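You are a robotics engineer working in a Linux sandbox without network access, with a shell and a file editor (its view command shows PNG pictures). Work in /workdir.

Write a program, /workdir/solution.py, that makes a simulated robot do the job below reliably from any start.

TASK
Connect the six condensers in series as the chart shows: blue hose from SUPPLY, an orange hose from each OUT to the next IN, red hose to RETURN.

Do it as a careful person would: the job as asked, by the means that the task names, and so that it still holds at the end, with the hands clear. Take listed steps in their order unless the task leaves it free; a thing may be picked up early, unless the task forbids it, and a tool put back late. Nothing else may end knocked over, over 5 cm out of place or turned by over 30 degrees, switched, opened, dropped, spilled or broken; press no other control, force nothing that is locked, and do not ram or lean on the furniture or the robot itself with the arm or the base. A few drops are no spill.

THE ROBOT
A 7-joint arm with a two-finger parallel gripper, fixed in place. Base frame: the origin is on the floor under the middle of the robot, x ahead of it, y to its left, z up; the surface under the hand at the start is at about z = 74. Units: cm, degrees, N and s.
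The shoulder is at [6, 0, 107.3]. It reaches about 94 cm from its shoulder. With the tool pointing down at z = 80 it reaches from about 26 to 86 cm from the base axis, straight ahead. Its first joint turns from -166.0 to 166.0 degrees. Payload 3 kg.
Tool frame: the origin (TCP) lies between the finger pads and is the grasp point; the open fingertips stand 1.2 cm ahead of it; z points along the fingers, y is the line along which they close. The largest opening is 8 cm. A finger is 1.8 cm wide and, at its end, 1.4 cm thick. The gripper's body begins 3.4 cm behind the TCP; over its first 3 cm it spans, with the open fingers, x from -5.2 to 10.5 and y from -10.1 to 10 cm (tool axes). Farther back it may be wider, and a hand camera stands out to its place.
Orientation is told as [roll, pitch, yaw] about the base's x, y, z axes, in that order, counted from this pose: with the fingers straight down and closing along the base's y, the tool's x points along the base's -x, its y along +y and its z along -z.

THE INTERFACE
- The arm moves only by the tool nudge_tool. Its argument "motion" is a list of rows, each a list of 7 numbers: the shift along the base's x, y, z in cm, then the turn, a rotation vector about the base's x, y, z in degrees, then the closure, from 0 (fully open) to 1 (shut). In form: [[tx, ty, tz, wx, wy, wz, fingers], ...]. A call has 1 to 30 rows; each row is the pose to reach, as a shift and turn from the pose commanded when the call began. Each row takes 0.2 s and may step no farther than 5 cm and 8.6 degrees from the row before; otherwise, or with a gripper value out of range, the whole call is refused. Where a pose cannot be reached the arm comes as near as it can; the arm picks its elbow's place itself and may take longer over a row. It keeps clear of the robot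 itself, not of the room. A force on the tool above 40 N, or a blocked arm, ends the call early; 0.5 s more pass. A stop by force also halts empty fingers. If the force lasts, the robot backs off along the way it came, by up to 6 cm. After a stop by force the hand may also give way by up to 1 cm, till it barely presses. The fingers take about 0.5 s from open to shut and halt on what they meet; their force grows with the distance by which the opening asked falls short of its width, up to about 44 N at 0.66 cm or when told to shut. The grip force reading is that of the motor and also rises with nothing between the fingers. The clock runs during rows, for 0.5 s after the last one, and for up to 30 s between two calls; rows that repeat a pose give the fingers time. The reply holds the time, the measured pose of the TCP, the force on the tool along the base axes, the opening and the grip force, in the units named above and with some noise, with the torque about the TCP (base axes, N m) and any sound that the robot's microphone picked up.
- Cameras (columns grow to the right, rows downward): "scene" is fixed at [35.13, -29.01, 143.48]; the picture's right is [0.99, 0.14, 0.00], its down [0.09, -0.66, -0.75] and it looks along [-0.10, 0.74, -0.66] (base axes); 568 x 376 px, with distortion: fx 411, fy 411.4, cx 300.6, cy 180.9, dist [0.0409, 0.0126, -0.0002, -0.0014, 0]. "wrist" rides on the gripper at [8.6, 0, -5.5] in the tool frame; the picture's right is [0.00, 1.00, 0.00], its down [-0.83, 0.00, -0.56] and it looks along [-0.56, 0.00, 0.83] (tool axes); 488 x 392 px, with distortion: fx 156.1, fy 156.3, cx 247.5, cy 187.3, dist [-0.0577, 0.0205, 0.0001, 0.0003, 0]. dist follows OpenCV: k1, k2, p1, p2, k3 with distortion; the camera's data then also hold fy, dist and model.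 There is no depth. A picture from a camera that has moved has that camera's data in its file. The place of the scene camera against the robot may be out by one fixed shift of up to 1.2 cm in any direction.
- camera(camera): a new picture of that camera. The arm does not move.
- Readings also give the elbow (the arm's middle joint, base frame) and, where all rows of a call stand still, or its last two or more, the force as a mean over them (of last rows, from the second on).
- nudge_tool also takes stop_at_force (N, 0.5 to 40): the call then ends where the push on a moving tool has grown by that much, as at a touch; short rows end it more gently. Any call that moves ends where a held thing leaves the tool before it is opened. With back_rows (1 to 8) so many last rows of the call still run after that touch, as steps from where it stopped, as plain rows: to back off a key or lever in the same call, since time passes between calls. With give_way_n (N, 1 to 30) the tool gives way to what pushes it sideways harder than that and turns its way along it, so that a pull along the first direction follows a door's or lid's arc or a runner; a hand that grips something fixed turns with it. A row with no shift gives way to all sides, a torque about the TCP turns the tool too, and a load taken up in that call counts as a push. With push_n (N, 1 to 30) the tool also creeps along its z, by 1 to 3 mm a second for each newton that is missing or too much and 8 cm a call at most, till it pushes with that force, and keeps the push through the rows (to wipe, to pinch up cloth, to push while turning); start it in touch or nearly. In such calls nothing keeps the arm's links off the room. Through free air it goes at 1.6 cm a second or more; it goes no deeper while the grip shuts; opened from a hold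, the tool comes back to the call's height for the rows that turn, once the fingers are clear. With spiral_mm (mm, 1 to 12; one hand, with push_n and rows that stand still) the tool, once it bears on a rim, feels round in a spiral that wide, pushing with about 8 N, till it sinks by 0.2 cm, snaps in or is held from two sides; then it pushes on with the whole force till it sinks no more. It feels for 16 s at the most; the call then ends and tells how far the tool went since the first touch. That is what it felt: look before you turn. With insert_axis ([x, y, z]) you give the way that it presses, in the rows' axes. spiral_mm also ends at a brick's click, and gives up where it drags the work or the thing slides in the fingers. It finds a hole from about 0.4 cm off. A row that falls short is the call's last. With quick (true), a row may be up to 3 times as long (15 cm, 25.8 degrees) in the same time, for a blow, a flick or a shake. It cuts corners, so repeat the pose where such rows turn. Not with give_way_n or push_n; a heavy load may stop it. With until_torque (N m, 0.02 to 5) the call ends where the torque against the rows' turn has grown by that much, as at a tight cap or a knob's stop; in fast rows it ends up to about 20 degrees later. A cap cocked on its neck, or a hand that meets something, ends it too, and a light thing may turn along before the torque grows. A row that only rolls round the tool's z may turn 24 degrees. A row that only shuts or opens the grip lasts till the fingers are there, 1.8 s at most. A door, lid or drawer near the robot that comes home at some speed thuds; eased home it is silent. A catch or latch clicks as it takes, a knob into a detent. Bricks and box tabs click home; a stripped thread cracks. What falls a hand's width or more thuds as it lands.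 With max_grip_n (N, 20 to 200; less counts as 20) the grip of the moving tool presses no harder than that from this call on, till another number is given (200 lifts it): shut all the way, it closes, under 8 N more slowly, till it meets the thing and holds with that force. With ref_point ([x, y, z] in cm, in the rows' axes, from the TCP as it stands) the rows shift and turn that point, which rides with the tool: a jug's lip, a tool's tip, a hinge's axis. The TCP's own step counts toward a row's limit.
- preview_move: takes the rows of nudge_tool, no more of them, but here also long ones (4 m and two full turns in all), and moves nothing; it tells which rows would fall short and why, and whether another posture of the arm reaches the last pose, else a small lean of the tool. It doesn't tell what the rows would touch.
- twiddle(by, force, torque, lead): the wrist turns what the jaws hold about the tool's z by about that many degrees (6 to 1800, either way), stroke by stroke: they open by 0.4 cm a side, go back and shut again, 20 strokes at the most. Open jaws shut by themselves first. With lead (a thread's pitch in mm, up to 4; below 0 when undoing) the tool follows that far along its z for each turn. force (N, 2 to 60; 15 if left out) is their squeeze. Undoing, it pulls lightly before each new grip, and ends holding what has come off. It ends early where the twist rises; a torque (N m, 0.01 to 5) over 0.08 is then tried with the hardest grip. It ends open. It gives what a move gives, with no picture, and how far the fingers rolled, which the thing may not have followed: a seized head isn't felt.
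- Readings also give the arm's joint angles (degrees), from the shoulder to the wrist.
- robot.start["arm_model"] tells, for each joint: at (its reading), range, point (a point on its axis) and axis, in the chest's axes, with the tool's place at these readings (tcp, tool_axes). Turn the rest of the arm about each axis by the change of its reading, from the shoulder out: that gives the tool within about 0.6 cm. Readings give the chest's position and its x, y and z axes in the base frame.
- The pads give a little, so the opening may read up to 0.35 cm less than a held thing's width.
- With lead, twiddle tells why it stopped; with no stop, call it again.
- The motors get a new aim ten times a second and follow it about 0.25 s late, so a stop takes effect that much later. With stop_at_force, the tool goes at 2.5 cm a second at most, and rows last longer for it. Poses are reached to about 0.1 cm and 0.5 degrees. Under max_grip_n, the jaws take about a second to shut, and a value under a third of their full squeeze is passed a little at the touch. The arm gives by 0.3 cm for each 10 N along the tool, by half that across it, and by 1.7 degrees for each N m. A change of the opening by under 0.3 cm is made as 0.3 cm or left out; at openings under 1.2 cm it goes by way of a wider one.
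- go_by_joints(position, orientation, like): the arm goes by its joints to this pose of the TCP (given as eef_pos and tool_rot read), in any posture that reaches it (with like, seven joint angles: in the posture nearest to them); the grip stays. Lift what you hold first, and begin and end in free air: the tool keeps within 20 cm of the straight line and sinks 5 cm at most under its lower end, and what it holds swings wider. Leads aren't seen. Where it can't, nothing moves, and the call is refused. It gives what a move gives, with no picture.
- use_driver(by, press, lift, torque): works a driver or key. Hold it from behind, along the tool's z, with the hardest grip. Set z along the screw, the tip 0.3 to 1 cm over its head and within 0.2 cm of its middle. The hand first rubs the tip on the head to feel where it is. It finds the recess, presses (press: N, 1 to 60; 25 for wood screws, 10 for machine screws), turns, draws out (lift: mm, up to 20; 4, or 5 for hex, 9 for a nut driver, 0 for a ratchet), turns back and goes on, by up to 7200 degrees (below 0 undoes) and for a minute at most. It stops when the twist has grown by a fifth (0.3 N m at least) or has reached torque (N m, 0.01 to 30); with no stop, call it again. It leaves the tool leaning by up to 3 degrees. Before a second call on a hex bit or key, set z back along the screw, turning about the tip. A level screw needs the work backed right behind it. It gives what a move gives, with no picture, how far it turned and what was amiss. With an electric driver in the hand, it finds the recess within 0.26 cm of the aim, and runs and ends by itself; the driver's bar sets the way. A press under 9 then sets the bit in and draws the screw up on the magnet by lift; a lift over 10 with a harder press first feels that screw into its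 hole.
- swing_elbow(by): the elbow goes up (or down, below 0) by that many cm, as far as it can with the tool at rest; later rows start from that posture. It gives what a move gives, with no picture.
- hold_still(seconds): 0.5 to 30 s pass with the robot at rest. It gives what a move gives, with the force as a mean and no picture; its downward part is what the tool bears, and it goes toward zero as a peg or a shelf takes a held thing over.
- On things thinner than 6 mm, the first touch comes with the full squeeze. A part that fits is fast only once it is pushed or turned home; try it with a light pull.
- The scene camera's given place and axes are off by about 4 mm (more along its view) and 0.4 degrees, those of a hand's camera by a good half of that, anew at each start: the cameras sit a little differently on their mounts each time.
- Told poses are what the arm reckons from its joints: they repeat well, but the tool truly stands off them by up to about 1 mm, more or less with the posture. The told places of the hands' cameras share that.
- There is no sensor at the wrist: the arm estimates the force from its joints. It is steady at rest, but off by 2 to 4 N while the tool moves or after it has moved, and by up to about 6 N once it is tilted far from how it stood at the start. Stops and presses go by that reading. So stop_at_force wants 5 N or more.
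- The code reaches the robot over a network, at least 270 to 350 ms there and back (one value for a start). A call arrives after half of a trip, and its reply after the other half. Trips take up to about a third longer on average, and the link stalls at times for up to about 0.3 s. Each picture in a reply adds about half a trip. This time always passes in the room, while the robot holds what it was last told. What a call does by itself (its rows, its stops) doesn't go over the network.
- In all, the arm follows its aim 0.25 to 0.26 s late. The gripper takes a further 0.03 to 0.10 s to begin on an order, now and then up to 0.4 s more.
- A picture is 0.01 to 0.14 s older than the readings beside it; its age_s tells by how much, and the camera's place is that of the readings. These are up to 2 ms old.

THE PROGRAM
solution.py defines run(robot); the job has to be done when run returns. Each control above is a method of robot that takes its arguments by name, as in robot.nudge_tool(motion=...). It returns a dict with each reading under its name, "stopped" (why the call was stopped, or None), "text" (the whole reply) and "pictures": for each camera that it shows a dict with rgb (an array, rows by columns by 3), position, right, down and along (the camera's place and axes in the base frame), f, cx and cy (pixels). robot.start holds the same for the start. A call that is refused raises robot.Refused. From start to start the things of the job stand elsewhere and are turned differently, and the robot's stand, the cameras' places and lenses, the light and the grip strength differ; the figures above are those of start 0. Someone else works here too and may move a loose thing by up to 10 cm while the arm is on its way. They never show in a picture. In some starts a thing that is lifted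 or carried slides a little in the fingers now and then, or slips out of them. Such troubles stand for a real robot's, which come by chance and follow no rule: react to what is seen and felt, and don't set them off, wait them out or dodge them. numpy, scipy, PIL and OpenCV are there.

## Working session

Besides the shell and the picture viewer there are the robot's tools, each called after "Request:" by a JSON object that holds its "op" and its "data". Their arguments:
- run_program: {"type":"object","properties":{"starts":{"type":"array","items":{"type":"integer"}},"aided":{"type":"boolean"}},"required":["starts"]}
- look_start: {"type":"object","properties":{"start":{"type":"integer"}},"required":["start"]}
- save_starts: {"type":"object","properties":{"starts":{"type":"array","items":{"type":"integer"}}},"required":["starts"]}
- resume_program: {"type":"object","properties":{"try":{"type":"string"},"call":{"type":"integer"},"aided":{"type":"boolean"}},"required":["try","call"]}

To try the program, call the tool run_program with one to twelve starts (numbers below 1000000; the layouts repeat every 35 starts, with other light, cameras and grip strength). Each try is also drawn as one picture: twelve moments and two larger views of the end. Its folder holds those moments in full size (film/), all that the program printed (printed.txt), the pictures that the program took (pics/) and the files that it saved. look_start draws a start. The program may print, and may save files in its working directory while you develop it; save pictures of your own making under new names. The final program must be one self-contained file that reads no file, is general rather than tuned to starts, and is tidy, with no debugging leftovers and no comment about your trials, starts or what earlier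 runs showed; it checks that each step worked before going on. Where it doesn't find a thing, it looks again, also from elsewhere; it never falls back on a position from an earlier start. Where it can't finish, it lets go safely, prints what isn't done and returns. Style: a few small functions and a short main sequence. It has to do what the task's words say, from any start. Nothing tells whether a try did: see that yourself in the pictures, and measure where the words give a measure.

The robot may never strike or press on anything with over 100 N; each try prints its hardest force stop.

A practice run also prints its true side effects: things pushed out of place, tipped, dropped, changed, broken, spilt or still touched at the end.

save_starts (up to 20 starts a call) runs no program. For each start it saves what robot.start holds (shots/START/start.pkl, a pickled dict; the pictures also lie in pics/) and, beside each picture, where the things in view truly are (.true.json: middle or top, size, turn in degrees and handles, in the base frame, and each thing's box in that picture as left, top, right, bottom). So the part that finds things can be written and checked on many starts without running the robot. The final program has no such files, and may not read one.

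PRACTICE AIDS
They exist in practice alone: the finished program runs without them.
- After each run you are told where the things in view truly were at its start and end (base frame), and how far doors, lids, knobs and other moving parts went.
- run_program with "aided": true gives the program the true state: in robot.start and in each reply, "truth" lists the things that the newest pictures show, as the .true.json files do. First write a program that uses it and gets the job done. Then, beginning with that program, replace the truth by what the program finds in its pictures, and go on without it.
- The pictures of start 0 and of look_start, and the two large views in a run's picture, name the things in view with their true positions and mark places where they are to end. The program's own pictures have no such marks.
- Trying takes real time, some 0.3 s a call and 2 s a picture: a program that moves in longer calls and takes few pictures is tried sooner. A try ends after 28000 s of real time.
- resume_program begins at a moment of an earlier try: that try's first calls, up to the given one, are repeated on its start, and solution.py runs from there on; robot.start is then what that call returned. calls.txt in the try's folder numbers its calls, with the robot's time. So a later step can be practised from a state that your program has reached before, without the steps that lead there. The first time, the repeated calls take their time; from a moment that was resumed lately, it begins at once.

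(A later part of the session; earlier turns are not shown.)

```bash
cd /workdir && cat src/d_plan.py
```

```text
def hand_points(opening):
    """Points on the outside of the hand and wrist, in the tool frame."""
    fingers = [(x, side * (opening / 2 + y), z) for x in (-0.9, 0.9) for side in (-1, 1)
               for y, z in ((0, 1.2), (1.4, 1.2), (1.6, 0), (0, 0), (2.5, -3))]
    body = [(x * side, y, z) for x, z in ((2.6, -3.7), (2.9, -7), (3.2, -10)) for side in (-1, 1) for y in range(-10, 11, 2)]
    box = list(product([-5.2], (-3, 0, 3), (-4.8, -6.5, -8.3)))
    camera = [(x, y, z) for x, z in ((5, -6), (7.1, -6.2), (9.5, -5.2), (11, -7.1), (9, -8.5)) for y in (-1.3, 1.3)]
    wrist = [(r * np.cos(a), r * np.sin(a), z) for r, z in ((4.5, -11), (5, -15), (6, -20), (6, -25)) for a in np.arange(12) * np.pi / 6]
    return np.array(fingers + body + box + camera + wrist)


def room_clearance(points, solids=SOLIDS):
    """Distance from each point to the table and what stands on it, below zero inside."""
    beyond = np.maximum(solids[:, 0] - points[..., None, :], points[..., None, :] - solids[:, 1])
    return (np.linalg.norm(np.maximum(beyond, 0), axis=-1) + np.minimum(beyond.max(-1), 0)).min(-1)


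def hose_balls(hoses, own=None):
    """Hoses and their couplings as rows of x, y, z, radius and how much it matters to touch them."""
    lines = [(*point, 0.3, 0.15 if hose is own else 1) for hose in hoses for point in hose.line]
    ends = [(*(end.centre + along * end.axis), radius, 1) for hose in hoses for end in hose.ends
            for along, radius in ((-1.5, 0.42), (-0.7, 0.65), (0, 0.65), (0.7, 0.65), (1.7, 0.25))]
    return np.reshape(lines + ends, (-1, 5))


def post_balls(ports):
    """Plugged couplings with the stiff start of their hoses, as obstacles."""
    return hose_balls([Hose(post.colour, [post], post.centre + np.outer([2.5, 3.3], UP)) for post in map(seated, ports)])


def crowding(grasp, balls):
    """How deeply the fingers would run into hoses on their way in, or pinch them, plus a little for the hand's body."""
    way = np.arange(0, 3, 0.6)[:, None, None] * grasp.way
    x, y, z = np.moveaxis((balls[:, :3] - grasp.point + way) @ grasp.frame, -1, 0)
    depth = np.minimum.reduce([0.9 - abs(x), 1.2 - z, z + 3.4, grasp.opening / 2 + 1.4 - 0.25 * np.minimum(z - 1.2, 0) - abs(y)]) + balls[:, 3]
    between = abs(y) + balls[:, 3] < grasp.opening / 2
    depth[1:][between[1:]] = -1
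    pressed = (z[0] < -3.4) & (z[0] > -10) & (abs(x[0]) < 3.5) & (abs(y[0]) < 10)
    return (np.clip(depth + 0.15, 0, 1) * balls[:, 4]).max(initial=0) + 0.004 * pressed.sum()


def upright(end):
    """The pose that the fingers are set to for a coupling: one that leans on its tip, they stand upright."""
    (x, y, z), low = end.axis, end.centre[2] < -2
    if z > (-0.65 if low else -0.8):
        return end
    return end._replace(centre=np.maximum(end.centre, [-99, -99, -2.75]), axis=unit([0.3 * x, min(y, 0.1) if low else y, z]))


def plan_grasps(target, balls, tilts, back=0.65, rolls=range(-90, 91, 15), skew=0):
    """Ways to take a coupling with the fingers at these angles to its axis, best first; they may be turned by `skew` about the vertical."""
    own = np.linalg.norm(np.cross(balls[:, :3] - target.centre, target.axis), axis=1) < 0.5
    balls = balls[~(own & (abs((balls[:, :3] - target.centre) @ target.axis + 0.5) < 3))]
    centre, axis = upright(target).centre, turn(UP, skew) @ upright(target).axis
    natural = -UP + np.array([0, 0.6, 0]) * abs(axis[2])
    grasps = []
    for roll, tilt in product(rolls, tilts):
        way = turn(axis, roll) @ unit(natural - (natural @ axis) * axis)
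        sin, cos = np.sin(np.radians(tilt)), np.cos(np.radians(tilt))
        z, x = axis * cos + way * sin, axis * sin - way * cos
        frame, edge = np.c_[x, np.cross(z, x), z], 1.2 * sin + 0.9 * abs(cos)
        wider = 3 * max(abs(target.axis @ frame[:, 1]) - 0.2, 0)
        for depth, needed in ((1.2, 0.15), (0.9, 0.15), (0.6, -0.3 if way[2] < -0.8 else -0.05)):
            point = centre - back * axis + (depth - edge) * way
            hand = point + hand_points(2.6 + wider) @ frame.T
            room = np.r_[room_clearance(hand[:20]), room_clearance(hand[20:], np.vstack([SOLIDS, POSTS]))]
            if room[:20].min() > needed and room[20:].min() > 0.6:
                break
        else:
            continue
        cost = (abs(roll) / 90) ** 2 + 0.2 * (1.2 - depth) + 0.1 * tilts.index(tilt) + 0.3 * ramp(room[20:].min(), 1.5, 0.6) + abs(skew) / 70
        cost += ramp(angle(z, -UP), 50, 70) + ramp(abs(np.degrees(np.arctan2(frame[1, 1], -frame[0, 1]))), 40, 140)
        for opening, shift in ((2.6, 0), (2.0, 0), (2.4, -0.35), (2.4, 0.35)):
            grasp = Grasp(0, point + shift * frame[:, 1], frame, way, opening + wider, depth < 0.7)
            grasps.append(grasp._replace(cost=cost + 0.1 * (opening < 2.5) + 4 * crowding(grasp, balls)))
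    return sorted(grasps, key=lambda g: g.cost)


def coiled(hose):
    """Whether a hose lies curled up in a ring."""
    return np.linalg.norm(hose.line - np.mean([end.centre for end in hose.ends], 0), axis=1).max() < 8


def in_the_way(line, port):
    """Whether a loose hose reaches up to this pair of ports, or stands up in front of it."""
    u, n, z = (line - [PORTS[port] + 2.5, 0, 0]).T
    return ((abs(u) < 6.5) & (n > -7.5) & (z > -2.5) | (abs(u) < 5.3) & (n > -15) & (z > -2)).any()


def curl(hose, end):
    """1 if the hose, seen from above, bends to the left on its way from this coupling, else -1."""
    line = hose.line[::1 if end is hose.ends[0] else -1] - end.centre
    return 1 if np.cross(line[:-1], line[1:])[:, 2].sum() > 0 else -1


def is_left(hose, end):
    """Whether a coupling has its partner on its right when its tip points at the robot."""
    for other in hose.ends:
        if other is not end:
            return np.cross(end.axis + other.axis, other.centre - end.centre)[2] > 0
    return curl(hose, end) < 0


def lies_over(upper, lower):
    offsets = upper.line[:, None] - lower.line
    return ((np.linalg.norm(offsets[..., :2], axis=2) < 0.7) & (offsets[..., 2] > 0.2)).any()


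def pinches(places, balls):
    """Grasps by which a hose could be carried, best first; `places` pairs a cost with a coupling or a stretch of hose."""
    found = []
    for cost, place in places:
        place = place._replace(axis=place.axis * (-1 if place.axis[1] + place.axis[2] > 0.5 else 1))
        grasps = plan_grasps(place, balls, [90, 75, 60, 45], 0, (0, -20, 20))[:1]
        if not grasps or grasps[0].cost > 0.7:
            grasps += [grasp for skew in (-35, 35) for grasp in plan_grasps(place, balls, [90, 70, 50], 0, [0], skew)[:1]]
        found += [(grasp._replace(cost=grasp.cost + cost), place) for grasp in sorted(grasps, key=lambda g: g.cost)[:1]]
    return sorted(found, key=lambda item: item[0].cost)


def handles(hose, balls):
    """Grasps by which a hose on the table could be dragged, best first, each with the place that it takes."""
    places = [(0.2 * is_left(hose, end), end) for end in hose.ends]
    for k in range(2, len(hose.line) - 2, 2):
        tangent = unit(hose.line[k - 1] - hose.line[k + 1])
        if abs(tangent[2]) < 0.5:
            places.append((1.2 + 0.08 * min(k, len(hose.line) - k), Coupling(hose.colour, hose.line[k] + [0, 0, 0.3], tangent, 0)))
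    return pinches(places, balls)


def free_place(hose, end, others, avoid, port):
    """The turn about one coupling and the shift that lay the hose where that coupling is easy to take."""
    heading = np.degrees(np.arctan2(end.axis[0], -end.axis[1]))
    shape, taken = hose_balls([hose])[:, :3] - end.centre, cKDTree(np.vstack([hose_balls(others)[:, :2], [999, 999]]))
    blue = cKDTree([other.centre[:2] for some in others for other in some.ends if other.colour == BLUE] + [[999, 999]])
    best = (np.inf,)
    for new, u, n in product(range(-45, 46, 15), np.arange(-6, 57, 1.5), (-16.5, -18, -20, -22, -24)):
        spin, goal = turn(UP, new - heading), np.array([u, n, end.centre[2]])
        points = shape @ spin.T + goal
        cost = 3 * ramp(taken.query(goal[:2])[0], 3.8, 1.5) + 0.08 * ramp(taken.query(points[:, :2])[0], 2.5, 0.5).sum()
        cost += 4 * ramp(blue.query(points[:, :2])[0].min(), 4, 1.5) + 0.3 * ramp(points[:, 1] + 3 * (points[:, 2] > -2.5), -6, -3).sum()
        cost += 0.3 * (ramp(points[:, 1], -25, -27) + ramp(abs(points[:, 0] - 26), 33, 36)).sum()
        cost += 2 * in_the_way(points, port) + 0.1 * abs(u - end.centre[0]) + 0.04 * (end.centre[1] - n) + 0.2 * max(n - end.centre[1], 0)
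        cost += 0.004 * abs(new - heading) + 0.012 * abs(new) + sum(1.5 * ramp(np.linalg.norm(goal - spot), 7, 3) for spot in avoid)
        best = min(best, (cost, new - heading, *(goal - end.centre)))
    note('free place', f1(best))  # DEBUG
    return turn(UP, best[1]), np.array(best[2:])
```

```bash
cd /workdir && cat src/e_act.py src/z_debug.py
```

```text
def locate(arm):
    """The manifold's rough frame from the first pictures, or else from new ones taken elsewhere; None if it is not seen."""
    bench, point, frame = find_manifold(arm.robot.start["pictures"].values()), arm.at, arm.frame
    for spin in (turn(UP, degrees) for degrees in (0, -30, 20)):
        if bench is None:
            arm.go((spin @ point + 10 * UP, spin @ frame), rest=1)
            bench = find_manifold([arm.robot.camera(camera=name)["pictures"][name] for name in ("scene", "wrist")])
    return bench


def set_up(arm):
    """Find the manifold and calibrate the wrist camera on its ports; True if that worked."""
    bench = locate(arm)
    if bench is None:
        return False
    arm.bench = bench
    arm.go(np.r_[arm.at[:2], max(arm.at[2], 22)], opening=1.3)
    arm.cross((np.array([24, -16, 20.0]), hand_frame(0)))
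    for shift in (0, 3, -3):
        views = [arm.look_from([u + shift, -15, 14], hand_frame(-10)) for u in (8, 24, 40)]
        arm.bench = find_manifold([view.picture for view in views]) or arm.bench
        for u, n, z, pitch, yaw in ((40, -5, 12, 5, 25), (34, -3, 11, 46, 0), (12, -3, 11, 46, 0), (8, -5, 12, 5, -25)):
            views.append(arm.look_from([u + shift, n, z], hand_frame(pitch, yaw)))
        fit = calibrate(views, arm.bench)
        if fit is not None:
            arm.bench, arm.mount = fit
            return True
    return False


def survey(arm, colours):
    """The hoses of these colours that lie loose, and the views that show them."""
    stations = [([u, -14 - 3 * (k % 2), 13], hand_frame(-12 + 18 * (k % 2))) for k, u in enumerate(range(-5, 56, 12))]
    views = arm.tour(stations[::-1] if arm.at[0] > 25 else stations)
    ends = [find_couplings(views, colour, [-18, -33, -4.7], [68, -3, -1]) for colour in colours]
    return [hose for some in ends for hose in join_ends(views, some)], views


def view_ports(arm, left, right):
    """Views of the ports between two places on the manifold: from the front, well to both sides, and from above."""
    low = [([u, -10.5, 7.5], hand_frame(44)) for u in np.linspace(left - 12, right + 13, round((right - left) / 9) + 4)]
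    high = [([u + 6, -10.5, 13], hand_frame(10)) for u in np.arange(right, left - 1, -12)]
    return arm.tour(low + high)


def pitch_of(held):
    return np.degrees(np.arctan2(held.axis[0], held.axis[2]))


def tip_of(held):
    return held.centre + 2.02 * held.axis


def close_in(arm, grasp):
    """Go in to a grasp, the last stretch by feel; False if something was in the way."""
    if not (arm.go((grasp.point - 1.8 * grasp.way, grasp.frame), step=1.3, rest=1, stop_at_force=15)
            and arm.go(grasp.point - 0.6 * grasp.way, step=0.5, stop_at_force=12)):
        return False
    if not grasp.on_table:
        arm.go(grasp.point, step=0.3, stop_at_force=8)
    elif not arm.go(grasp.point + 0.5 * grasp.way, step=0.1, stop_at_force=6):
        note('touch', f1((arm.at - grasp.point) @ grasp.way))  # DEBUG
        arm.go(arm.at - 0.1 * grasp.way, rest=1)
    return True


def let_go(arm, way, opening):
    """Open the fingers and back out."""
    arm.go(opening=opening, rest=2)
    arm.go(arm.at - 2 * way, arm.at - 8 * way, step=1.5)


def held_as(arm, end):
    """A coupling between the shut fingers, in the tool frame."""
    return end._replace(centre=(end.centre - arm.at) @ arm.frame * [1, 0, 1], axis=unit(end.axis @ arm.frame * [1, 0, 1]))


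def firm(held):
    """Whether a coupling lies in the fingers well enough to be plugged in."""
    return 22 < pitch_of(held) < 68 and tip_of(held) @ held.axis > 1.95 and np.cross(held.axis, held.centre)[1] > -1.3


def follow(grasp, target, seen):
    """The grasp that was planned for a coupling, moved to where it is seen now."""
    target, seen = upright(target), upright(seen)
    spin = Rotation.align_vectors([seen.axis], [target.axis])[0].as_matrix()
    return grasp._replace(point=seen.centre + spin @ (grasp.point - target.centre), frame=spin @ grasp.frame, way=spin @ grasp.way)


def reachable(arm, grasps):
    """The first of the good grasps that the arm can reach, or None."""
    grasp = next((grasp for grasp in grasps[:24:3] if grasp.cost < 3 and arm.reaches(grasp.point, grasp.frame)), None)
    note('grasp', grasp and (f1(grasp.cost), f1(grasp.point), f1(grasp.frame[:, 2]), f1(grasp.way), f1(grasp.opening), grasp.on_table))  # DEBUG
    return grasp


def hover(arm, target, grasp, views):
    """Come close to a grasp; the coupling as it is seen from there if there are views of it, or None if it is gone."""
    if not (arm.travel(grasp.point - 7 * grasp.way, grasp.frame, opening=grasp.opening)
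            and arm.go((grasp.point - 3 * grasp.way, grasp.frame), step=1.5, rest=1, stop_at_force=15)):
        return None
    return look_closer(arm.look(), views, target, grasp.way) if views else target


def take(arm, target, grasp, views):
    """Grasp a coupling for plugging; True if it is held well. One that the hand has pushed along is put back."""
    seen = hover(arm, target, grasp, views)
    grasp = follow(grasp, target, seen or target)
    for again in (True, False):
        if not (seen and close_in(arm, grasp) and arm.grip()):
            break
        arm.held = held = held_as(arm, seen)
        note('held', f1(held.centre), f1(held.axis))  # DEBUG
        if target.centre[2] > -1.5:
            return True
        arm.held = in_hand([arm.look(hide_hand=False)], arm.at, arm.frame, held, 0.03)
        slid = (arm.held.centre - held.centre) @ held.axis
        note('EV out%.1f/%d' % (tip_of(arm.held) @ arm.held.axis, pitch_of(arm.held)))  # DEBUG
        if firm(arm.held) and (slid > -0.25 or not again):
            return True
        if slid < -0.95 or not again:
            arm.go(arm.at + (target.centre - arm.at - arm.frame @ arm.held.centre) * [1, 1, 0] + 0.3 * UP, step=0.8)
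            break
        arm.go(opening=grasp.opening, rest=1)
        grasp, seen = grasp._replace(point=grasp.point + 1.2 * slid * seen.axis), seen._replace(centre=seen.centre + 1.2 * slid * seen.axis)
    let_go(arm, grasp.way, grasp.opening)
    return False


def find_again(arm, end):
    """A coupling on the table that may have moved a little, or None, and new views of it."""
    views = arm.tour([(np.r_[end.centre[:2] + offset, 12], hand_frame(-5)) for offset in ((-7, 2), (0, 6), (8, 2))])
    ends = find_couplings(views, end.colour, end.centre - [4, 4, 0.8], end.centre + [4, 5, 1.5])
    return next((other for other in ends if np.linalg.norm(other.centre - end.centre) < 2.2), None), views


def pick_up(arm, hose, end, hoses, views):
    """Take a coupling off the table, in one way after the other if its coil is in the way; True if it is held."""
    grasp = reachable(arm, plan_grasps(end, hose_balls(hoses, hose), TILTS))
    if grasp and take(arm, end, grasp, views):
        return True
    balls, outward = hose_balls([other for other in hoses if other is not hose]), -1 if is_left(hose, end) else 1
    for skew, tilts, back, slope in STYLES if coiled(hose) else ():
        if grasp:
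            end, views = find_again(arm, end)
        if end is None:
            break
        note('EV y%d/%d' % (skew, tilts[0]))  # DEBUG
        grasp = reachable(arm, plan_grasps(end, balls, tilts, back, [0], outward * skew))
        if grasp and take(arm, end, grasp._replace(way=unit(grasp.way + slope * end.axis)), views):
            return True
    return False


def drag(arm, hose, hoses, avoid, port):
    """Drag a hose to a free place on the table, drawing its ends apart on the last stretch."""
    grasps = handles(hose, hose_balls(hoses, hose))[:6]
    for grasp, place in grasps[len(avoid) // 2:] + grasps[:len(avoid) // 2]:
        end = min(hose.ends, key=lambda end: np.linalg.norm(end.centre - place.centre))
        spin, shift = free_place(hose, end, [other for other in hoses if other is not hose], avoid, port)
        goal, frame = end.centre + shift + spin @ (grasp.point - end.centre), spin @ grasp.frame
        if not (arm.reaches(grasp.point, grasp.frame) and arm.reaches(goal, frame)):
            continue
        note('drag', f1(grasp.cost), f1(place.centre), f1(place.score), f1(goal), f1(grasp.opening))  # DEBUG
        if (arm.travel(grasp.point + 8 * UP, grasp.frame, opening=grasp.opening) and close_in(arm, grasp)
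                and arm.go(opening=0, max_grip_n=20) and arm.gap > 0.3):
            goal[2] = arm.at[2] - max(place.centre[2] - LYING, 0)
            apart = spin @ np.cross(UP, end.axis) * curl(hose, end) * 1.5 * np.clip(6 - np.linalg.norm(hose.line[0] - hose.line[-1]), 0, 3 + len(avoid))
            lift = (3 + 4 * (len(avoid) % 2)) * UP
            arm.go(arm.at + lift + UP, (goal - apart + lift, frame), goal - apart + 3 * UP, goal + 0.8 * UP, step=1.5)
            arm.go(goal + 0.1 * UP, step=0.5, stop_at_force=6)
        let_go(arm, -UP, max(2.2, arm.gap + 0.8))
        return


def tip_at(held, point, yaw, pitch=None):
    """The hand's pose that brings the held coupling's tip to a point, upright unless a pitch is given."""
    frame = hand_frame(min(pitch_of(held), 54) if pitch is None else pitch, yaw)
    return np.array(point, float) - frame @ tip_of(held), frame


def at_port(port, yaw, height=1.75):
    """The hand's pose for holding a coupling that stands in a port."""
    return turn(UP, yaw) @ [0, -0.65, height] + [PORTS[port], 0, 0], hand_frame(48, yaw)


def inspect(arm, port, yaw, height, twice):
    """See how the coupling lies in the fingers: over the port, and first before the blue manifold if `twice`."""
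    views, over, held = [], [PORTS[port], 0, height], arm.held
    if twice:
        front = [PORTS[[port, port ^ 1]].mean(), -9, height]
        arm.go(tip_at(held, over, yaw), tip_at(held, front, yaw), tip_at(held, [*front[:2], 1.5], yaw, 12), step=2.0, rest=2)
        views.append(arm.look(hide_hand=False))
        arm.go(tip_at(held, front, yaw), step=2.0)
    arm.go(tip_at(held, over, yaw), step=1.2, rest=2)
    views.append(arm.look(hide_hand=False))
    arm.held = in_hand(views, arm.at, arm.frame, held, 0.04 if twice else 0.1)


def find_hole(arm, touch, frame, yaw):
    """Set the tip down around the place where the port should be, till it sinks in; True if it did."""
    clicks = arm.clicks
    for felt, offset in enumerate(POKES @ turn(UP, yaw).T[:2]):
        spot = touch + offset
        if not arm.go((spot + 0.5 * UP, frame), step=0.3, rest=1) or np.linalg.norm(arm.at - spot) > 0.9:
            return False
        arm.press(spot - 0.6 * UP, frame)
        note('poke', f1(offset), f1(arm.at - touch))  # DEBUG
        sunk = touch[2] - arm.at[2]
        if sunk > 0.17 and arm.clicks == clicks:
            if not arm.press(spot - 1.3 * UP, frame) or touch[2] - arm.at[2] > sunk + 0.13 or felt and sunk > 0.23:
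                return True
        if arm.clicks > clicks:
            return True
        touch = touch + np.clip(0.03 - sunk, -0.4, 0.5) * UP
        arm.go(touch + offset + 0.5 * UP, step=0.4)
    return False


def push_home(arm, port, yaw, clicks):
    """Push on into the port till there is one more click; if the coupling sticks, take it higher up and rock it."""
    pushes = [(0.55, 0)]
    for again in (True, True, False):
        for deeper, rock in pushes:
            point, frame = arm.aim or (arm.at, arm.frame)
            rocked = turn(frame[:, 1], -rock) @ frame
            point = point + (frame - rocked) @ tip_of(arm.held) - min(deeper, point[2] - 0.55) * UP
            if arm.clicks > clicks or not arm.press(point, rocked):
                break
        arm.go(arm.at - 0.15 * UP, step=0.4)
        if arm.clicks > clicks or not again or arm.gap < 0.9:
            return
        note('EV regrip')  # DEBUG
        arm.go(opening=1.7, rest=1)
        arm.go(at_port(port, yaw, 2.4), step=0.3, rest=1)
        if not arm.grip():
            return
        arm.held = held_as(arm, seated(port)._replace(centre=np.array([PORTS[port], 0, 1.6])))
        pushes = [(1.1, 0), (0.35, 0), (0.1, 4), (0.1, -8), (0.1, 8)]


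def plug(arm, port, yaw, height):
    """Bring the held coupling over the port at this height, feel for the hole and push; True once it has clicked home."""
    for again in (False, True):
        inspect(arm, port, yaw, height, again)
        if arm.gap < 0.9 or again and not firm(arm.held):
            break
        touch, frame = tip_at(arm.held, [PORTS[port], 0, 0], yaw, min(pitch_of(arm.held) + 1, 58))
        clicks, pops = arm.clicks, arm.pops
        arm.go((touch + UP, frame), step=1.0)
        if find_hole(arm, touch, frame, yaw):
            push_home(arm, port, yaw, clicks)
        if arm.clicks - clicks > arm.pops - pops:
            return True
        arm.go(arm.at + 1.8 * UP, step=0.5)
    return False


def lay_down(arm, spot):
    """Carry a hose away from the manifold and put it on the table, tips toward the robot."""
    frame = hand_frame(pitch_of(arm.held) - 90)
    point = np.r_[spot, LYING + 0.3] - frame @ arm.held.centre
    arm.go(np.r_[arm.at[:2], max(arm.at[2], 12)], np.array([arm.at[0], -14, max(arm.at[2], 12)]), step=2.0)
    arm.go((point + [0, 4, 14], frame), point + [0, 3, 6], step=2.5)
    arm.go(point, step=1.0, stop_at_force=8)
    let_go(arm, -UP, max(2.4, arm.gap + 1))


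def plug_first(arm, port, yaw):
    """Plug in a hose that hangs by one end, coming in low so that the free end trails toward the robot."""
    u = PORTS[port] if port % 2 else min(PORTS[port] + 2.5, 43.5)
    way = [(np.clip(arm.at[0], 0, 50), -14, 11), (u, -12, 11), (u, -9, 8), (u, -9, 1.2), (u, -2, 1.2)]
    poses = [tip_at(arm.held, point, yaw) for point in way]
    return (arm.go(np.r_[arm.at[:2], max(arm.at[2], 6)], step=2.0) and arm.cross(*poses[:2], step=2.5)
            and arm.go(*poses[2:], step=1.5) and plug(arm, port, yaw, 1.2))


def spin_in_port(arm, port, yaw, strokes):
    """Turn the coupling in a port by strokes of the hand, which start and end at this yaw."""
    arc = [at_port(port, yaw - left * np.sign(yaw)) for left in range(25, -1, -5)]
    for _ in range(strokes):
        arm.go(opening=2.0, rest=1)
        if not (arm.go(arc[0], rest=1, stop_at_force=15) and arm.go(opening=0, max_grip_n=20) and arm.go(*arc[1:], stop_at_force=15)):
            note('EV nospin')  # DEBUG
            return


def leave_port(arm, yaw):
    """Let go of a plugged coupling whose hose hangs over the hand, clear of its left neighbour."""
    arm.go(opening=1.9, rest=2)
    arm.go(arm.at + 0.4 * UP, arm.at + turn(UP, yaw) @ [0.5, 0, 0.4], opening=2.9, rest=1)
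    let_go(arm, turn(UP, yaw) @ unit([0, 1, -0.15]), 2.9)


def leave_loop(arm):
    """Let go at a port and back away, standing the hand up so that the hose's loop slides off it."""
    arm.go(opening=2.0, rest=2)
    arm.go(arm.at + [0, -2.5, 0.4], step=1.5)
    (u, _, z), start = arm.at, (arm.at, arm.frame)
    for side, up in ((0, 2), (6, -1), (-6, -1), (0, 9)):
        arm.go(*[(np.array([u + side, n, z + up]), hand_frame(pitch)) for n, pitch in ((-9, 20), (-14, -10))], stop_at_force=7)
        if not arm.reply["stopped"]:
            return
        note('EV hooked')  # DEBUG
        arm.go(start, step=1.5)


def plug_second(arm, port):
    """Carry the held end of a plugged hose along the front of the manifold and plug it in; True if it clicked home."""
    arm.go(arm.at + max(4 - arm.at[2], 1.5) * UP, step=1.0)
    behind = (arm.at + arm.frame @ tip_of(arm.held))[1] + 4
    arm.go(arm.at - [0, max(behind, 0), 0], tip_at(arm.held, [PORTS[port], min(behind, 0) - 4, 2], 0), step=1.5)
    home = plug(arm, port, 0, 2.0)
    if not home and arm.gap > 0.9:
        arm.go(tip_at(arm.held, [PORTS[port], -5.5, 2], 0), tip_at(arm.held, [PORTS[port], -5.5, -1.5], 0, 30), step=1.0)
    leave_loop(arm)
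    return home


class Job:
    """The ports that are plugged, and what has been tried for the next one."""

    def __init__(self, arm):
        self.arm, self.plugged, self.tried, self.spot = arm, set(), [], np.array([24.0, -19])
        self.ways, self.misses, self.resets = [], 0, 0

    def tried_near(self, ends):
        return [spot for spot in self.tried if any(np.linalg.norm(end.centre - spot) < 1.5 for end in ends)]

    def choose(self, hoses, port):
        """The hose to work on next, and its coupling if that can be taken for plugging as it lies."""
        choices = []
        for hose in (hose for hose in hoses if hose.colour == seated(port).colour):
            balls, failures = hose_balls(hoses, hose), len(self.tried_near(hose.ends))
            base = 0.8 * (len(hose.ends) < 2) + failures + 0.03 * hose.ends[0].centre[0] - in_the_way(hose.line, port)
            base += 0.6 * any(lies_over(other, hose) for other in hoses if other is not hose)
            base += hardness(hose)  # DEBUG
            choices.append((base + 1.8 + min([grasp.cost for grasp, _ in handles(hose, balls)] + [9]), hose, None))
            for end in hose.ends:
                left = is_left(hose, end)
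                doubt = 4 * max(0.62 - end.score, 0) + len(self.tried_near([end]))
                doubt += 2 * left if coiled(hose) else 0.4 * (left == self.resets // 2 % 2)
                for grasp in plan_grasps(end, balls, TILTS, rolls=[0])[:1] if failures < 3 else []:
                    if grasp.cost + doubt < 1.3 + 0.2 * len(self.tried) and self.arm.reaches(grasp.point, grasp.frame):
                        choices.append((base + grasp.cost + doubt, hose, end))
        note('choices', [(f1(c[0]), c[2] is not None, f1((c[2] or c[1].ends[0]).centre, 0)) for c in choices])  # DEBUG
        return min(choices, key=lambda choice: choice[0])[1:]

    def start_hose(self, port):
        """Plug one end of a loose hose into this pair of ports, or clear the way for that."""
        arm, colour = self.arm, seated(port).colour
        hoses, views = survey(arm, {seated(k).colour for k in range(len(PORTS)) if k not in self.plugged})
        if not any(hose.colour == colour for hose in hoses):
            if not self.fetch(colour, views, [-15, -33, -4.6], [65, -4.5, -2.5]):
                self.fetch_stray(colour, 0, PORTS[-1])
            return
        hose, end = self.choose(hoses, port)
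        hindering = [other for other in hoses if other is not hose and len(self.tried) < 3 and in_the_way(other.line, port)]
        if hindering or end is None:
            hose = (hindering + [hose])[0]
            drag(arm, hose, hoses, self.tried_near(hose.ends), port)
            self.tried.append(hose.ends[0].centre)
            return
        self.tried.append(end.centre)
        if pick_up(arm, hose, end, hoses, views):
            self.spot = np.clip(end.centre[:2], [0, -22], [52, -17])
            self.seat(port + (not is_left(hose, end)), 4 * coiled(hose))

    def seat(self, port, strokes):
        """Plug in the held end of a loose hose; strokes of spin then swing its free end to the front and a coil to the back."""
        arm, self.ways, self.misses = self.arm, [], 0
        yaw = ((-25, 40) if strokes else (-10, 8))[port % 2]
        note('EV p%d%s' % (port, '@' * strokes))  # DEBUG
        if plug_first(arm, port, yaw):
            self.plugged.add(port)
            spin_in_port(arm, port, yaw, strokes)
            leave_port(arm, yaw)
            return
        if arm.gap > 0.3:
            lay_down(arm, self.spot)
        else:
            let_go(arm, unit([0, 1, -0.15]), 2.4)
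        self.fetch_stray(seated(port).colour, PORTS[port], PORTS[port])

    def connect(self, port, end, views):
        """Take a coupling that hangs or stands at the manifold, from a side not tried yet if that is handy, and plug it in."""
        grasps = plan_grasps(end, post_balls(self.plugged), TILTS)
        grasp = reachable(self.arm, sorted(grasps, key=lambda g: g.cost + 0.25 * sum(angle(g.way, way) < 25 for way in self.ways)))
        if grasp:
            self.ways.append(grasp.way)
            if take(self.arm, end, grasp, views) and plug_second(self.arm, port):
                self.plugged.add(port)
                self.tried, self.ways, self.resets = [], [], 0

    def finish_hose(self, port):
        """Plug the free end of the hose in the pair's other port into this one, or else pull that hose out again."""
        middle = PORTS[[port, port ^ 1]].mean() + self.misses
        views = view_ports(self.arm, middle, middle)
        ends = free_ends(views, port ^ 1, [seated(k) for k in self.plugged])[:1]
        if ends:
            self.connect(port, ends[0], views)
        self.misses += 1 if self.ways else 2
        if port not in self.plugged and self.misses > 2 and not self.arm.pops:
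            self.unplug(port ^ 1, hose_balls([Hose(seated(port).colour, ends, [])]))

    def pinch_and_lift(self, grasp, height, force):
        """Shut the fingers on what is at the grasp and lift it with no more than this force; True if it came along."""
        arm = self.arm
        if arm.travel(grasp.point - 7 * grasp.way, grasp.frame, opening=grasp.opening) and close_in(arm, grasp):
            if (arm.grip() or arm.gap > 0.3) and arm.go(arm.at + height * UP, step=0.6, stop_at_force=force, max_grip_n=200):
                return True
        let_go(arm, grasp.way, max(2.4, arm.gap + 1))
        return False

    def unplug(self, port, partner):
        """Pull the plugged end out again: by turns to come in anew from the front, and to begin over from the table."""
        note('EV unplug')  # DEBUG
        arm, self.resets = self.arm, self.resets + 1
        grasp = plan_grasps(seated(port), np.vstack([post_balls(self.plugged - {port}), partner]), TILTS)[0]
        if self.pinch_and_lift(grasp, 9, 28):
            self.plugged.discard(port)
            arm.pops = max(arm.pops - 1, 0)
            arm.held = held_as(arm, seated(port)._replace(centre=seated(port).centre + 9 * UP))
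            if self.resets % 2 and arm.gap < 1.35:
                self.seat(port, 2)
            else:
                lay_down(arm, self.spot)

    def fetch(self, colour, views, low, high):
        """Pinch a stretch of loose hose within a box and lay it on the open table; True if one was tried."""
        known = [follow_hose(views, seated(k), HOSE_LENGTH / 2)[0][0] for k in self.plugged]
        strands = find_strands(views, colour, low, high, np.reshape(known, (-1, 3)))
        grasps = pinches([(2 * (1 - strand.score) + len(self.tried_near([strand])), strand) for strand in strands], post_balls(self.plugged))
        note('EV fetch%d' % len(grasps), [(f1(s.centre, 0), f1(s.score)) for _, s in grasps[:1]])  # DEBUG
        for grasp, strand in grasps[:5]:
            if grasp.cost < 3 and self.arm.reaches(grasp.point, grasp.frame):
                self.tried.append(strand.centre)
                self.arm.held = Coupling(colour, np.array([0.2, 0, 0.7]), unit([1, 0, 1]), 0)
                if self.pinch_and_lift(grasp, 18, 7):
                    lay_down(self.arm, self.spot)
                return True
        return False

    def fetch_stray(self, colour, left, right):
        """Bring a loose hose that lies on or behind the manifold back to the table."""
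        return self.fetch(colour, view_ports(self.arm, left, right), [left - 12, -3.5, 1.2 if colour == BLUE else 0], [right + 14, 7, 10])

    def check(self):
        """Strike out the ports whose couplings have come out; after a pop, plug those anew that the views leave in doubt."""
        arm = self.arm
        views = view_ports(arm, 0, PORTS[max(self.plugged)])
        states = {port: port_state(views, port) for port in sorted(self.plugged, reverse=True)}
        lost = {port for port, state in states.items() if state is False}
        note('EV lost%s' % sorted(lost))  # DEBUG
        self.plugged -= lost
        unexplained = arm.pops - len(lost)
        for port in (port for port, state in states.items() if state is None):
            if unexplained > 0:
                note('EV anew%d' % port)  # DEBUG
                arm.pops = 0
                self.plugged.discard(port)
                self.connect(port, seated(port), [])
                unexplained += arm.pops - 1
        arm.pops, self.ways, self.misses = 0, [], 0
        for port in {port & ~1 for port in states if not {port, port ^ 1} & self.plugged}:
            self.fetch_stray(seated(port).colour, PORTS[port], PORTS[port])

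    def work(self):
        """Take the next step; False once all ports are plugged and seen to be."""
        if self.plugged and (self.arm.pops or len(self.plugged) == len(PORTS)):
            self.check()
        if len(self.plugged) == len(PORTS):
            return False
        port = min(set(range(len(PORTS))) - self.plugged)
        note('LINK', port) if not self.tried and port ^ 1 not in self.plugged else None  # DEBUG
        if port ^ 1 in self.plugged:
            self.finish_hose(port)
        else:
            self.start_hose(port)
        return True


def run(robot):
    arm = Arm(robot)
    if not set_up(arm):
        print("Nothing is connected: the manifold was not found.")
        return
    job = Job(arm)
    for _ in range(80):
        try:
            if not job.work():
                break
        except (robot.Refused, ValueError):
            note('EV EXC', __import__('traceback').format_exc())  # DEBUG
            let_go(arm, arm.frame[:, 2], 2.4)
    arm.travel([24, -16, 16], hand_frame(10))
    missing = [name for port, name in enumerate(PORT_NAMES) if port not in job.plugged]
    print("Not connected: " + ", ".join(missing) if missing else "All hoses are connected.")


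import pickle, time
LOG = []
def f1(v, k=2): return np.round(np.asarray(v, float), k).tolist()
def note(*a):
    with open('trace.txt', 'a') as f:
        print('#', *a, file=f)
def trace(arm, goal):
    r = arm.reply; e = np.linalg.norm(arm.at - goal[0]); a = np.degrees(Rotation.from_matrix(arm.frame @ goal[1].T).magnitude())
    force = np.array(r.get("mean force", r["wrist_force"])) @ arm.bench.axes
    with open('trace.txt', 'a') as f:
        print('t', r['time_s'], f1(arm.at), 'e %.2f %.1f' % (e, a), 'F', np.round(force).astype(int).tolist(), 'g', r['finger_gap'], round(r['grasp_force']), 'q', np.round(r['joint angles']).astype(int).tolist(), r.get('heard') or '', r['stopped'] or '', file=f)
def keep(arm, shot):
    p = shot['pictures']['wrist']
    LOG.append(dict(position=np.array(p['position']), truth=shot.get('truth'), origin=arm.bench.origin, yaw=arm.bench.yaw, mount=arm.mount, at=arm.at, frame=arm.frame, gap=arm.reply['finger_gap'], t=arm.reply['time_s']))
    pickle.dump(LOG, open('log.pkl', 'wb'))
    note('pic', len(LOG) - 1, 'wall %d' % (time.time() - T0))
    if time.time() - T0 > CAP:
        raise TimeoutError
def hardness(hose):
    mid = np.mean([e.centre for e in hose.ends], 0)
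    return HARD * np.linalg.norm(hose.line - mid, axis=1).max()
T0, CAP, HARD = time.time(), 2400, 0.7
_run = run
def run(robot):
    try:
        _run(robot)
    except TimeoutError:
        print('cap')
```

```bash
cd /workdir && ls; ls runs 2>/dev/null | tail; cat sm.py tt.sh; python3 sm.py 025 | sed 's/ J[-0-9]*>[-0-9]*/j/g'
```

```text
base.py
benches.pkl
cl.py
cq.py
ds.py
ds2.py
ds3.py
ds4.py
ds5.py
ds6.py
e1.py
e2.py
e3.py
e4.py
e5.py
e6.py
e7.py
ed.py
ef.py
ef2.py
ef3.py
ef4.py
ef5.py
ev.sh
exp1.py
exp2.py
exp3.py
exp4.py
f2.py
f3.py
fake.py
hoses.pkl
hv.py
ih.py
inhand.pkl
kin.py
lib.py
m1.py
m2.py
m3.py
m4.py
mk.sh
mkexp.py
off.py
ov.py
p.out
p1.out
p2.out
pb.py
pf.py
pics
ports.pkl
psets.pkl
pv.sh
runs
sheet.py
shots
sm.py
solution.py
sp.py
src
src_015
src_016
src_017
src_018
src_020
src_023
src_025
start0
sv.py
sv2.py
sw.py
sz.py
t1.py
t10.py
t11.py
t12.pkl
t12.py
t13.py
t14.py
t15.py
t16.py
t17.py
t18.py
t19.py
t2.py
t20.py
t21.py
t22.py
t23.py
t24.py
t25.py
t26.py
t27.py
t3.py
t4.py
t5.py
t6.py
t7.py
t8.py
t9.py
tab.pkl
tr.sh
tt.sh
v
z.py
zc.py
zp.py
zq.py
025_start10
025_start11
025_start12
025_start13
025_start20
025_start22
025_start4
025_start55
025_start57
025_start9
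import sys,re,glob,ast
run=sys.argv[1]
for d in ([f'runs/{run}_start{s}' for s in sys.argv[2:]] or sorted(glob.glob(f'runs/{run}_start*'),key=lambda d:int(d.split('start')[1]))):
    print('==',d.split('start')[1],end=''); pic=0; wall=0; cand=[]; seats=[]
    def flush():
        global cand,seats
        if seats: print(' V%s:%s'%(pic,''.join(seats)),end=''); seats=[]
        if cand: c=max(cand,key=lambda c:c[1]+.03*max(c[2],-3)); print(' c(%s|%s)'%(','.join(map(str,c[0])),c[1]),end=''); cand=[]
    for l in open(d+'/trace.txt'):
        if l.startswith('# seat'):
            m=re.match(r'# seat (\d+) (\[.*?\]) (\S+) (\S+)',l); o=eval(m[2]); s=float(m[4])
            seats.append('#' if s>(.58 if m[3]=='True' else .45) and sum(x*x for x in o)**.5<.3 else '.' if m[3]=='True' or s>.55 and o[2]>.45 else '?'); continue
        if l.startswith('# candidate'):
            m=re.match(r'# candidate (\[.*?\]) (\[.*?\]) (\S+) (\S+) (\S+)',l); m[5]=='True' and cand.append((eval(m[1]),float(m[3]),float(m[4]))); continue
        if l.startswith(('# found','# pair')): continue
        flush()
        if l.startswith('# pic'): pic=int(l.split()[2]); wall=l.split()[4]
        elif l.startswith('# LINK'): print('\n L%s@%s'%(l.split()[2],wall),end='')
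        elif l.startswith('# drag'): print(' D%d'%pic,end='')
        elif l.startswith('# close'): print(' g%d(%s)'%(pic,l.split()[-1]),end='')
        elif l.startswith('# held'): print('H',end='')
        elif l.startswith('# poke'): print('.',end='')
        elif l.startswith('# REPLUG'): print(' R',end='')
        elif l.startswith('# EV'): print(' '+l[5:].strip(),end='')
        elif l.startswith('t '):
            for k,v in (('snap','S'),('pop','!POP'),('thud','!thud'),('limit at 40','!40N'),('blocked','!blk'),('left the','!slip'),('slipped','!slip')):
                if k in l: print(v,end='')
    flush(); print(' END@%s'%wall)
#!/bin/sh
# tt.sh RUN START picfrom picto : trace between pictures
awk -v a=$3 -v b=$4 '/^# pic/{p=$3} p>=a && p<b' runs/$1_start$2/trace.txt | grep -v "^# found\|^# pair\|^# shift" | sed 's/ q \[[^]]*\]//; s/stopped in row \([0-9]*\): the force on the tool/STOP\1/' | cut -c1-${W:-140}
== 0jj
 L0@107 D12 g19(0.77)H out2.8/51 p0.S c(5.4,-4.5,-2.9|0.81) g27(0.85)H out2.7/43...S
 L2@533 g36(0.85)H out2.4/58 p2.S c(3.5,-4.3,-2.2|0.9) g44(0.88)H out1.8/50H out2.2/51...S
 L4@920 D53 D59 g66(0.85)H out2.7/50 p5.S unplug unplug!POP g90(0.86)H out2.6/48 p5. regripS unplug!POP p5@@.S c(-1.1,-4.3,-2.0|0.9) g109(0.9)H out2.8/41.S
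 L6@2225 g118(0.81)!blk END@2402
== 1jj
 L0@107 D12 g19(0.78)H out2.6/47 p0.S c(0.9,-4.5,-3.0|0.78) g27(0.77)H out3.0/47.S
 L2@622 g36(0.87)H out2.7/53 p2.S c(3.1,-4.3,-0.7|0.82) g44(0.65)H.S
 L4@946 g52(0.86)H out2.7/48 p4.S c(3.9,-3.5,1.2|0.74) g60(0.72) c(3.0,-4.2,-0.5|0.8)j g66(0.79)H.S
 L6@1293 D73 D79j D85 D91 D97!blkjj D103jjj D109!40N g116(0.85)H out2.2/55H out3.1/51 p6@@@@. regripS c(3.7,0.5,1.0|0.62) END@2420
== 4jjj
 L0@119j D12 g19(0.76)H out2.6/53 p0.S c(4.5,-4.1,-1.6|0.72) g27(0.83)H out2.8/43.S
 L2@632 D35 g42(0.87)H out2.2/47H out2.7/47 p2.S c(3.8,-4.6,-2.4|0.85) g51(0.86)H out2.3/54H out2.1/55...S hooked hooked
 L4@1224j D60 g67(0.86)H out2.7/52 p4.S c(4.0,-0.8,2.1|0.67) g75(0.6)H.S
 L6@1716 D82j D88 g95(0.85)H out2.7/39 p6.S c(5.8,-4.5,-2.8|0.83) g103(0.84)H out2.7/45..S
 L8@2305 END@2403
== 9jj
 L0@109 D12 g19(0.77)H out2.6/49 p0jj fetch0 [] D32 g39(0.77)H out2.6/49 p0.S c(3.7,-4.2,-1.5|0.75)j g47(0.83)H.S
 L2@900 D54 D60 D66 g73(0.88)H out2.6/48H out2.7/47 y0/62 g79(0.87)H out2.7/63H out2.8/64 y33/56 g85(0.88)!slip y0/48 g89(0.87)H out2.8/47H out2.8/48 y-25/62 g95(0.87)!slip y30/48 g99(0.87)!slip y20/64 g103(0.86)!slipj D109 g116(0.87)H out2.7/45H out2.7/45 p3@@@@!slipj fetch0 [] g130(0.88)H out2.8/46H out2.7/46 y0/62 g136(0.88)H END@2409
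== 10jj
 L0@108 D12 D18 D24 g31(0.79)H out2.5/55 p0.S c(3.6,-4.5,-2.9|0.76) g39(0.83)H out2.7/49.S
 L2@951j g48(0.81)H out2.6/45H out2.5/48 p3@@@@j. regrip regripS c(-1.9,-4.3,-1.7|0.58) g57(0.78)H out2.9/31.S
 L4@1551 g66(0.32)j g73(0.86)H out2.7/46 p4j.S c(4.4,-4.1,-1.6|0.87) g81(0.84)H out2.7/43.S
 L6@1967 D89jjjjjjj g96(0.21) D102 END@2411
== 11jj
 L0@103 g13(0.79)H out2.7/49 p0.S c(4.0,-4.2,-1.8|0.79) g21(0.78)H out3.2/46. regripS
 L2@462 D29 D35 g42(0.87)H out2.5/50 p3@@@@.S c(2.6,-4.0,0.5|0.81) g50(0.76)H.S
 L4@1188 g58(0.87)H out2.7/47 p5.S c(-0.4,-4.5,-2.6|0.91)j g66(0.85)H out1.9/42 c(0.1,-4.5,-2.7|0.9) g73(0.88)H out2.1/28H out2.6/47j c(0.1,-4.5,-2.5|0.91) g81(0.84)H out2.0/47 unplug!POP g89(0.87)H out2.8/42 p4j.S c(4.3,-3.3,1.3|0.78) g97(0.65)H.S
 L6@2161 g105(0.86)H out2.6/47 p7j.S END@2403
== 12jjj
 L0@115j D12 g19(0.78)H out2.8/55 p0.S c(1.0,-4.4,-2.7|0.8)j g27(0.86)H out2.7/46.S
 L2@633j D35jjj g42(0.88)H out2.7/47 p3@@@@jj. regripSjjj unplug!POP p3@@..........j fetch0 [] g69(0.87)H out2.7/48 p3jj.Sjj c(-2.2,-4.3,-2.3|0.91)j g77(0.89)H out2.7/44.S
 L4@2042 g86(0.86)H out2.6/52 p5jjjj.S c(-2.8,-4.5,-2.8|0.88) g94(0.87)H out2.5/50.S
 L6@2393 END@2456
== 13jj
 L0@106 D12 g19(0.82)H out2.7/48 p1.S c(-0.5,-4.5,-2.9|0.82) g27(0.79)H out2.9/48.S
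 L2@669 D35 g42(0.65)H out2.6/47 p3@@@@.S c(-1.4,-3.8,1.1|0.54) g50(0.44)H. regrip regrip.......... c(-1.7,-4.3,-0.3|0.52)!40N c(-1.6,-4.3,-0.3|0.52)!40N unplug c(-1.3,-4.2,-0.2|0.61) g69(0.71) unplug c(-1.1,-4.1,-0.5|0.64) g75(0.75)H.S
 L4@2047 g83(0.86)H out2.6/48 p4.......... END@2514
== 20jj
 L0@116 D12 D18jjjjjjjjjjj D24 g31(0.72) D37 g44(0.78)H out2.6/49 p0.S c(4.0,-4.5,-2.8|0.8) g52(0.87)H out2.7/44.S
 L2@1167 D60 g67(0.71)j D76 g83(0.86)H out1.3/49 y0/62 g88(0.87)H out2.6/63 p3@@@@. regripSj c(0.8,-4.8,0.4|0.78) g96(0.68)H.S
 L4@1991 D103 g110(0.88)H out2.7/46 p5.S c(-0.4,-4.5,-2.8|0.91) g118(0.86)H out2.8/46 END@2417
== 22jj
 L0@99j D12 g19(0.79)H out2.6/48 p0.Sj c(4.2,-4.2,-1.7|0.8) g27(0.87)H out2.7/42.S
 L2@587j g36(0.85) y0/62 g40(0.88) y33/56 g44(0.88)H out1.2/65 y0/48 g49(0.87)H out2.6/53H out2.7/48 y-25/62 g55(0.86)!slip y30/48 g59(0.88)H out1.2/47 y20/64 g64(0.88)H out3.0/62H out2.7/64j D72 g79(0.88)H out2.7/46H out2.7/45 y0/62 g85(0.88)H out2.6/62 p3@@@@j..Sj c(1.3,-4.3,-1.7|0.83) g93(0.85)H out2.5/36...........S
 L4@2061j D103 D109 END@2407
== 55jj
 L0@114 D12 D18 g25(0.78)H out2.6/47 p0.S c(4.1,-4.5,-2.8|0.8) g33(0.83)H out2.6/45.S
 L2@740 D41 g48(0.85)H out1.6/45 y0/62 g53(0.85)H out1.8/58 y33/56 g58(0.87)H out3.0/58 p3@@@@.S c(-0.9,-4.0,0.4|0.8) g66(0.63)H.S
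 L4@1429 D73 g80(0.88)H out2.7/46 p5.S c(-0.5,-4.5,-2.7|0.9) g88(0.89)H out2.6/44...S
 L6@1830 g97(0.87)H out2.7/42 p6.Sjj c(2.8,-4.3,-2.0|0.87) g105(0.75)H out2.7/42.S
 L8@2195 g114(0.87)H out2.7/47 p8.S END@2420
== 57jj
 L0@112j D12 g19(0.79)H out2.4/49H out2.8/48 p0.Sj c(3.6,-4.1,-1.6|0.76) g28(0.8)H out2.6/46.S
 L2@717j g37(0.86)H out2.7/45 p2.Sj c(1.7,-4.5,-2.8|0.88) g45(0.82)H out2.8/42.S
 L4@1076j D53!40N D59!thud D65 g72(0.36) y0/62 g76(0.65)H out2.5/75H out2.9/47 p5@@@@j.S!POPj V92:.#### lost[5] fetch4 [([18.0, 6.0, 10.0], 0.92)]j g104(0.58) y0/62 g108(0.24) END@2411
```

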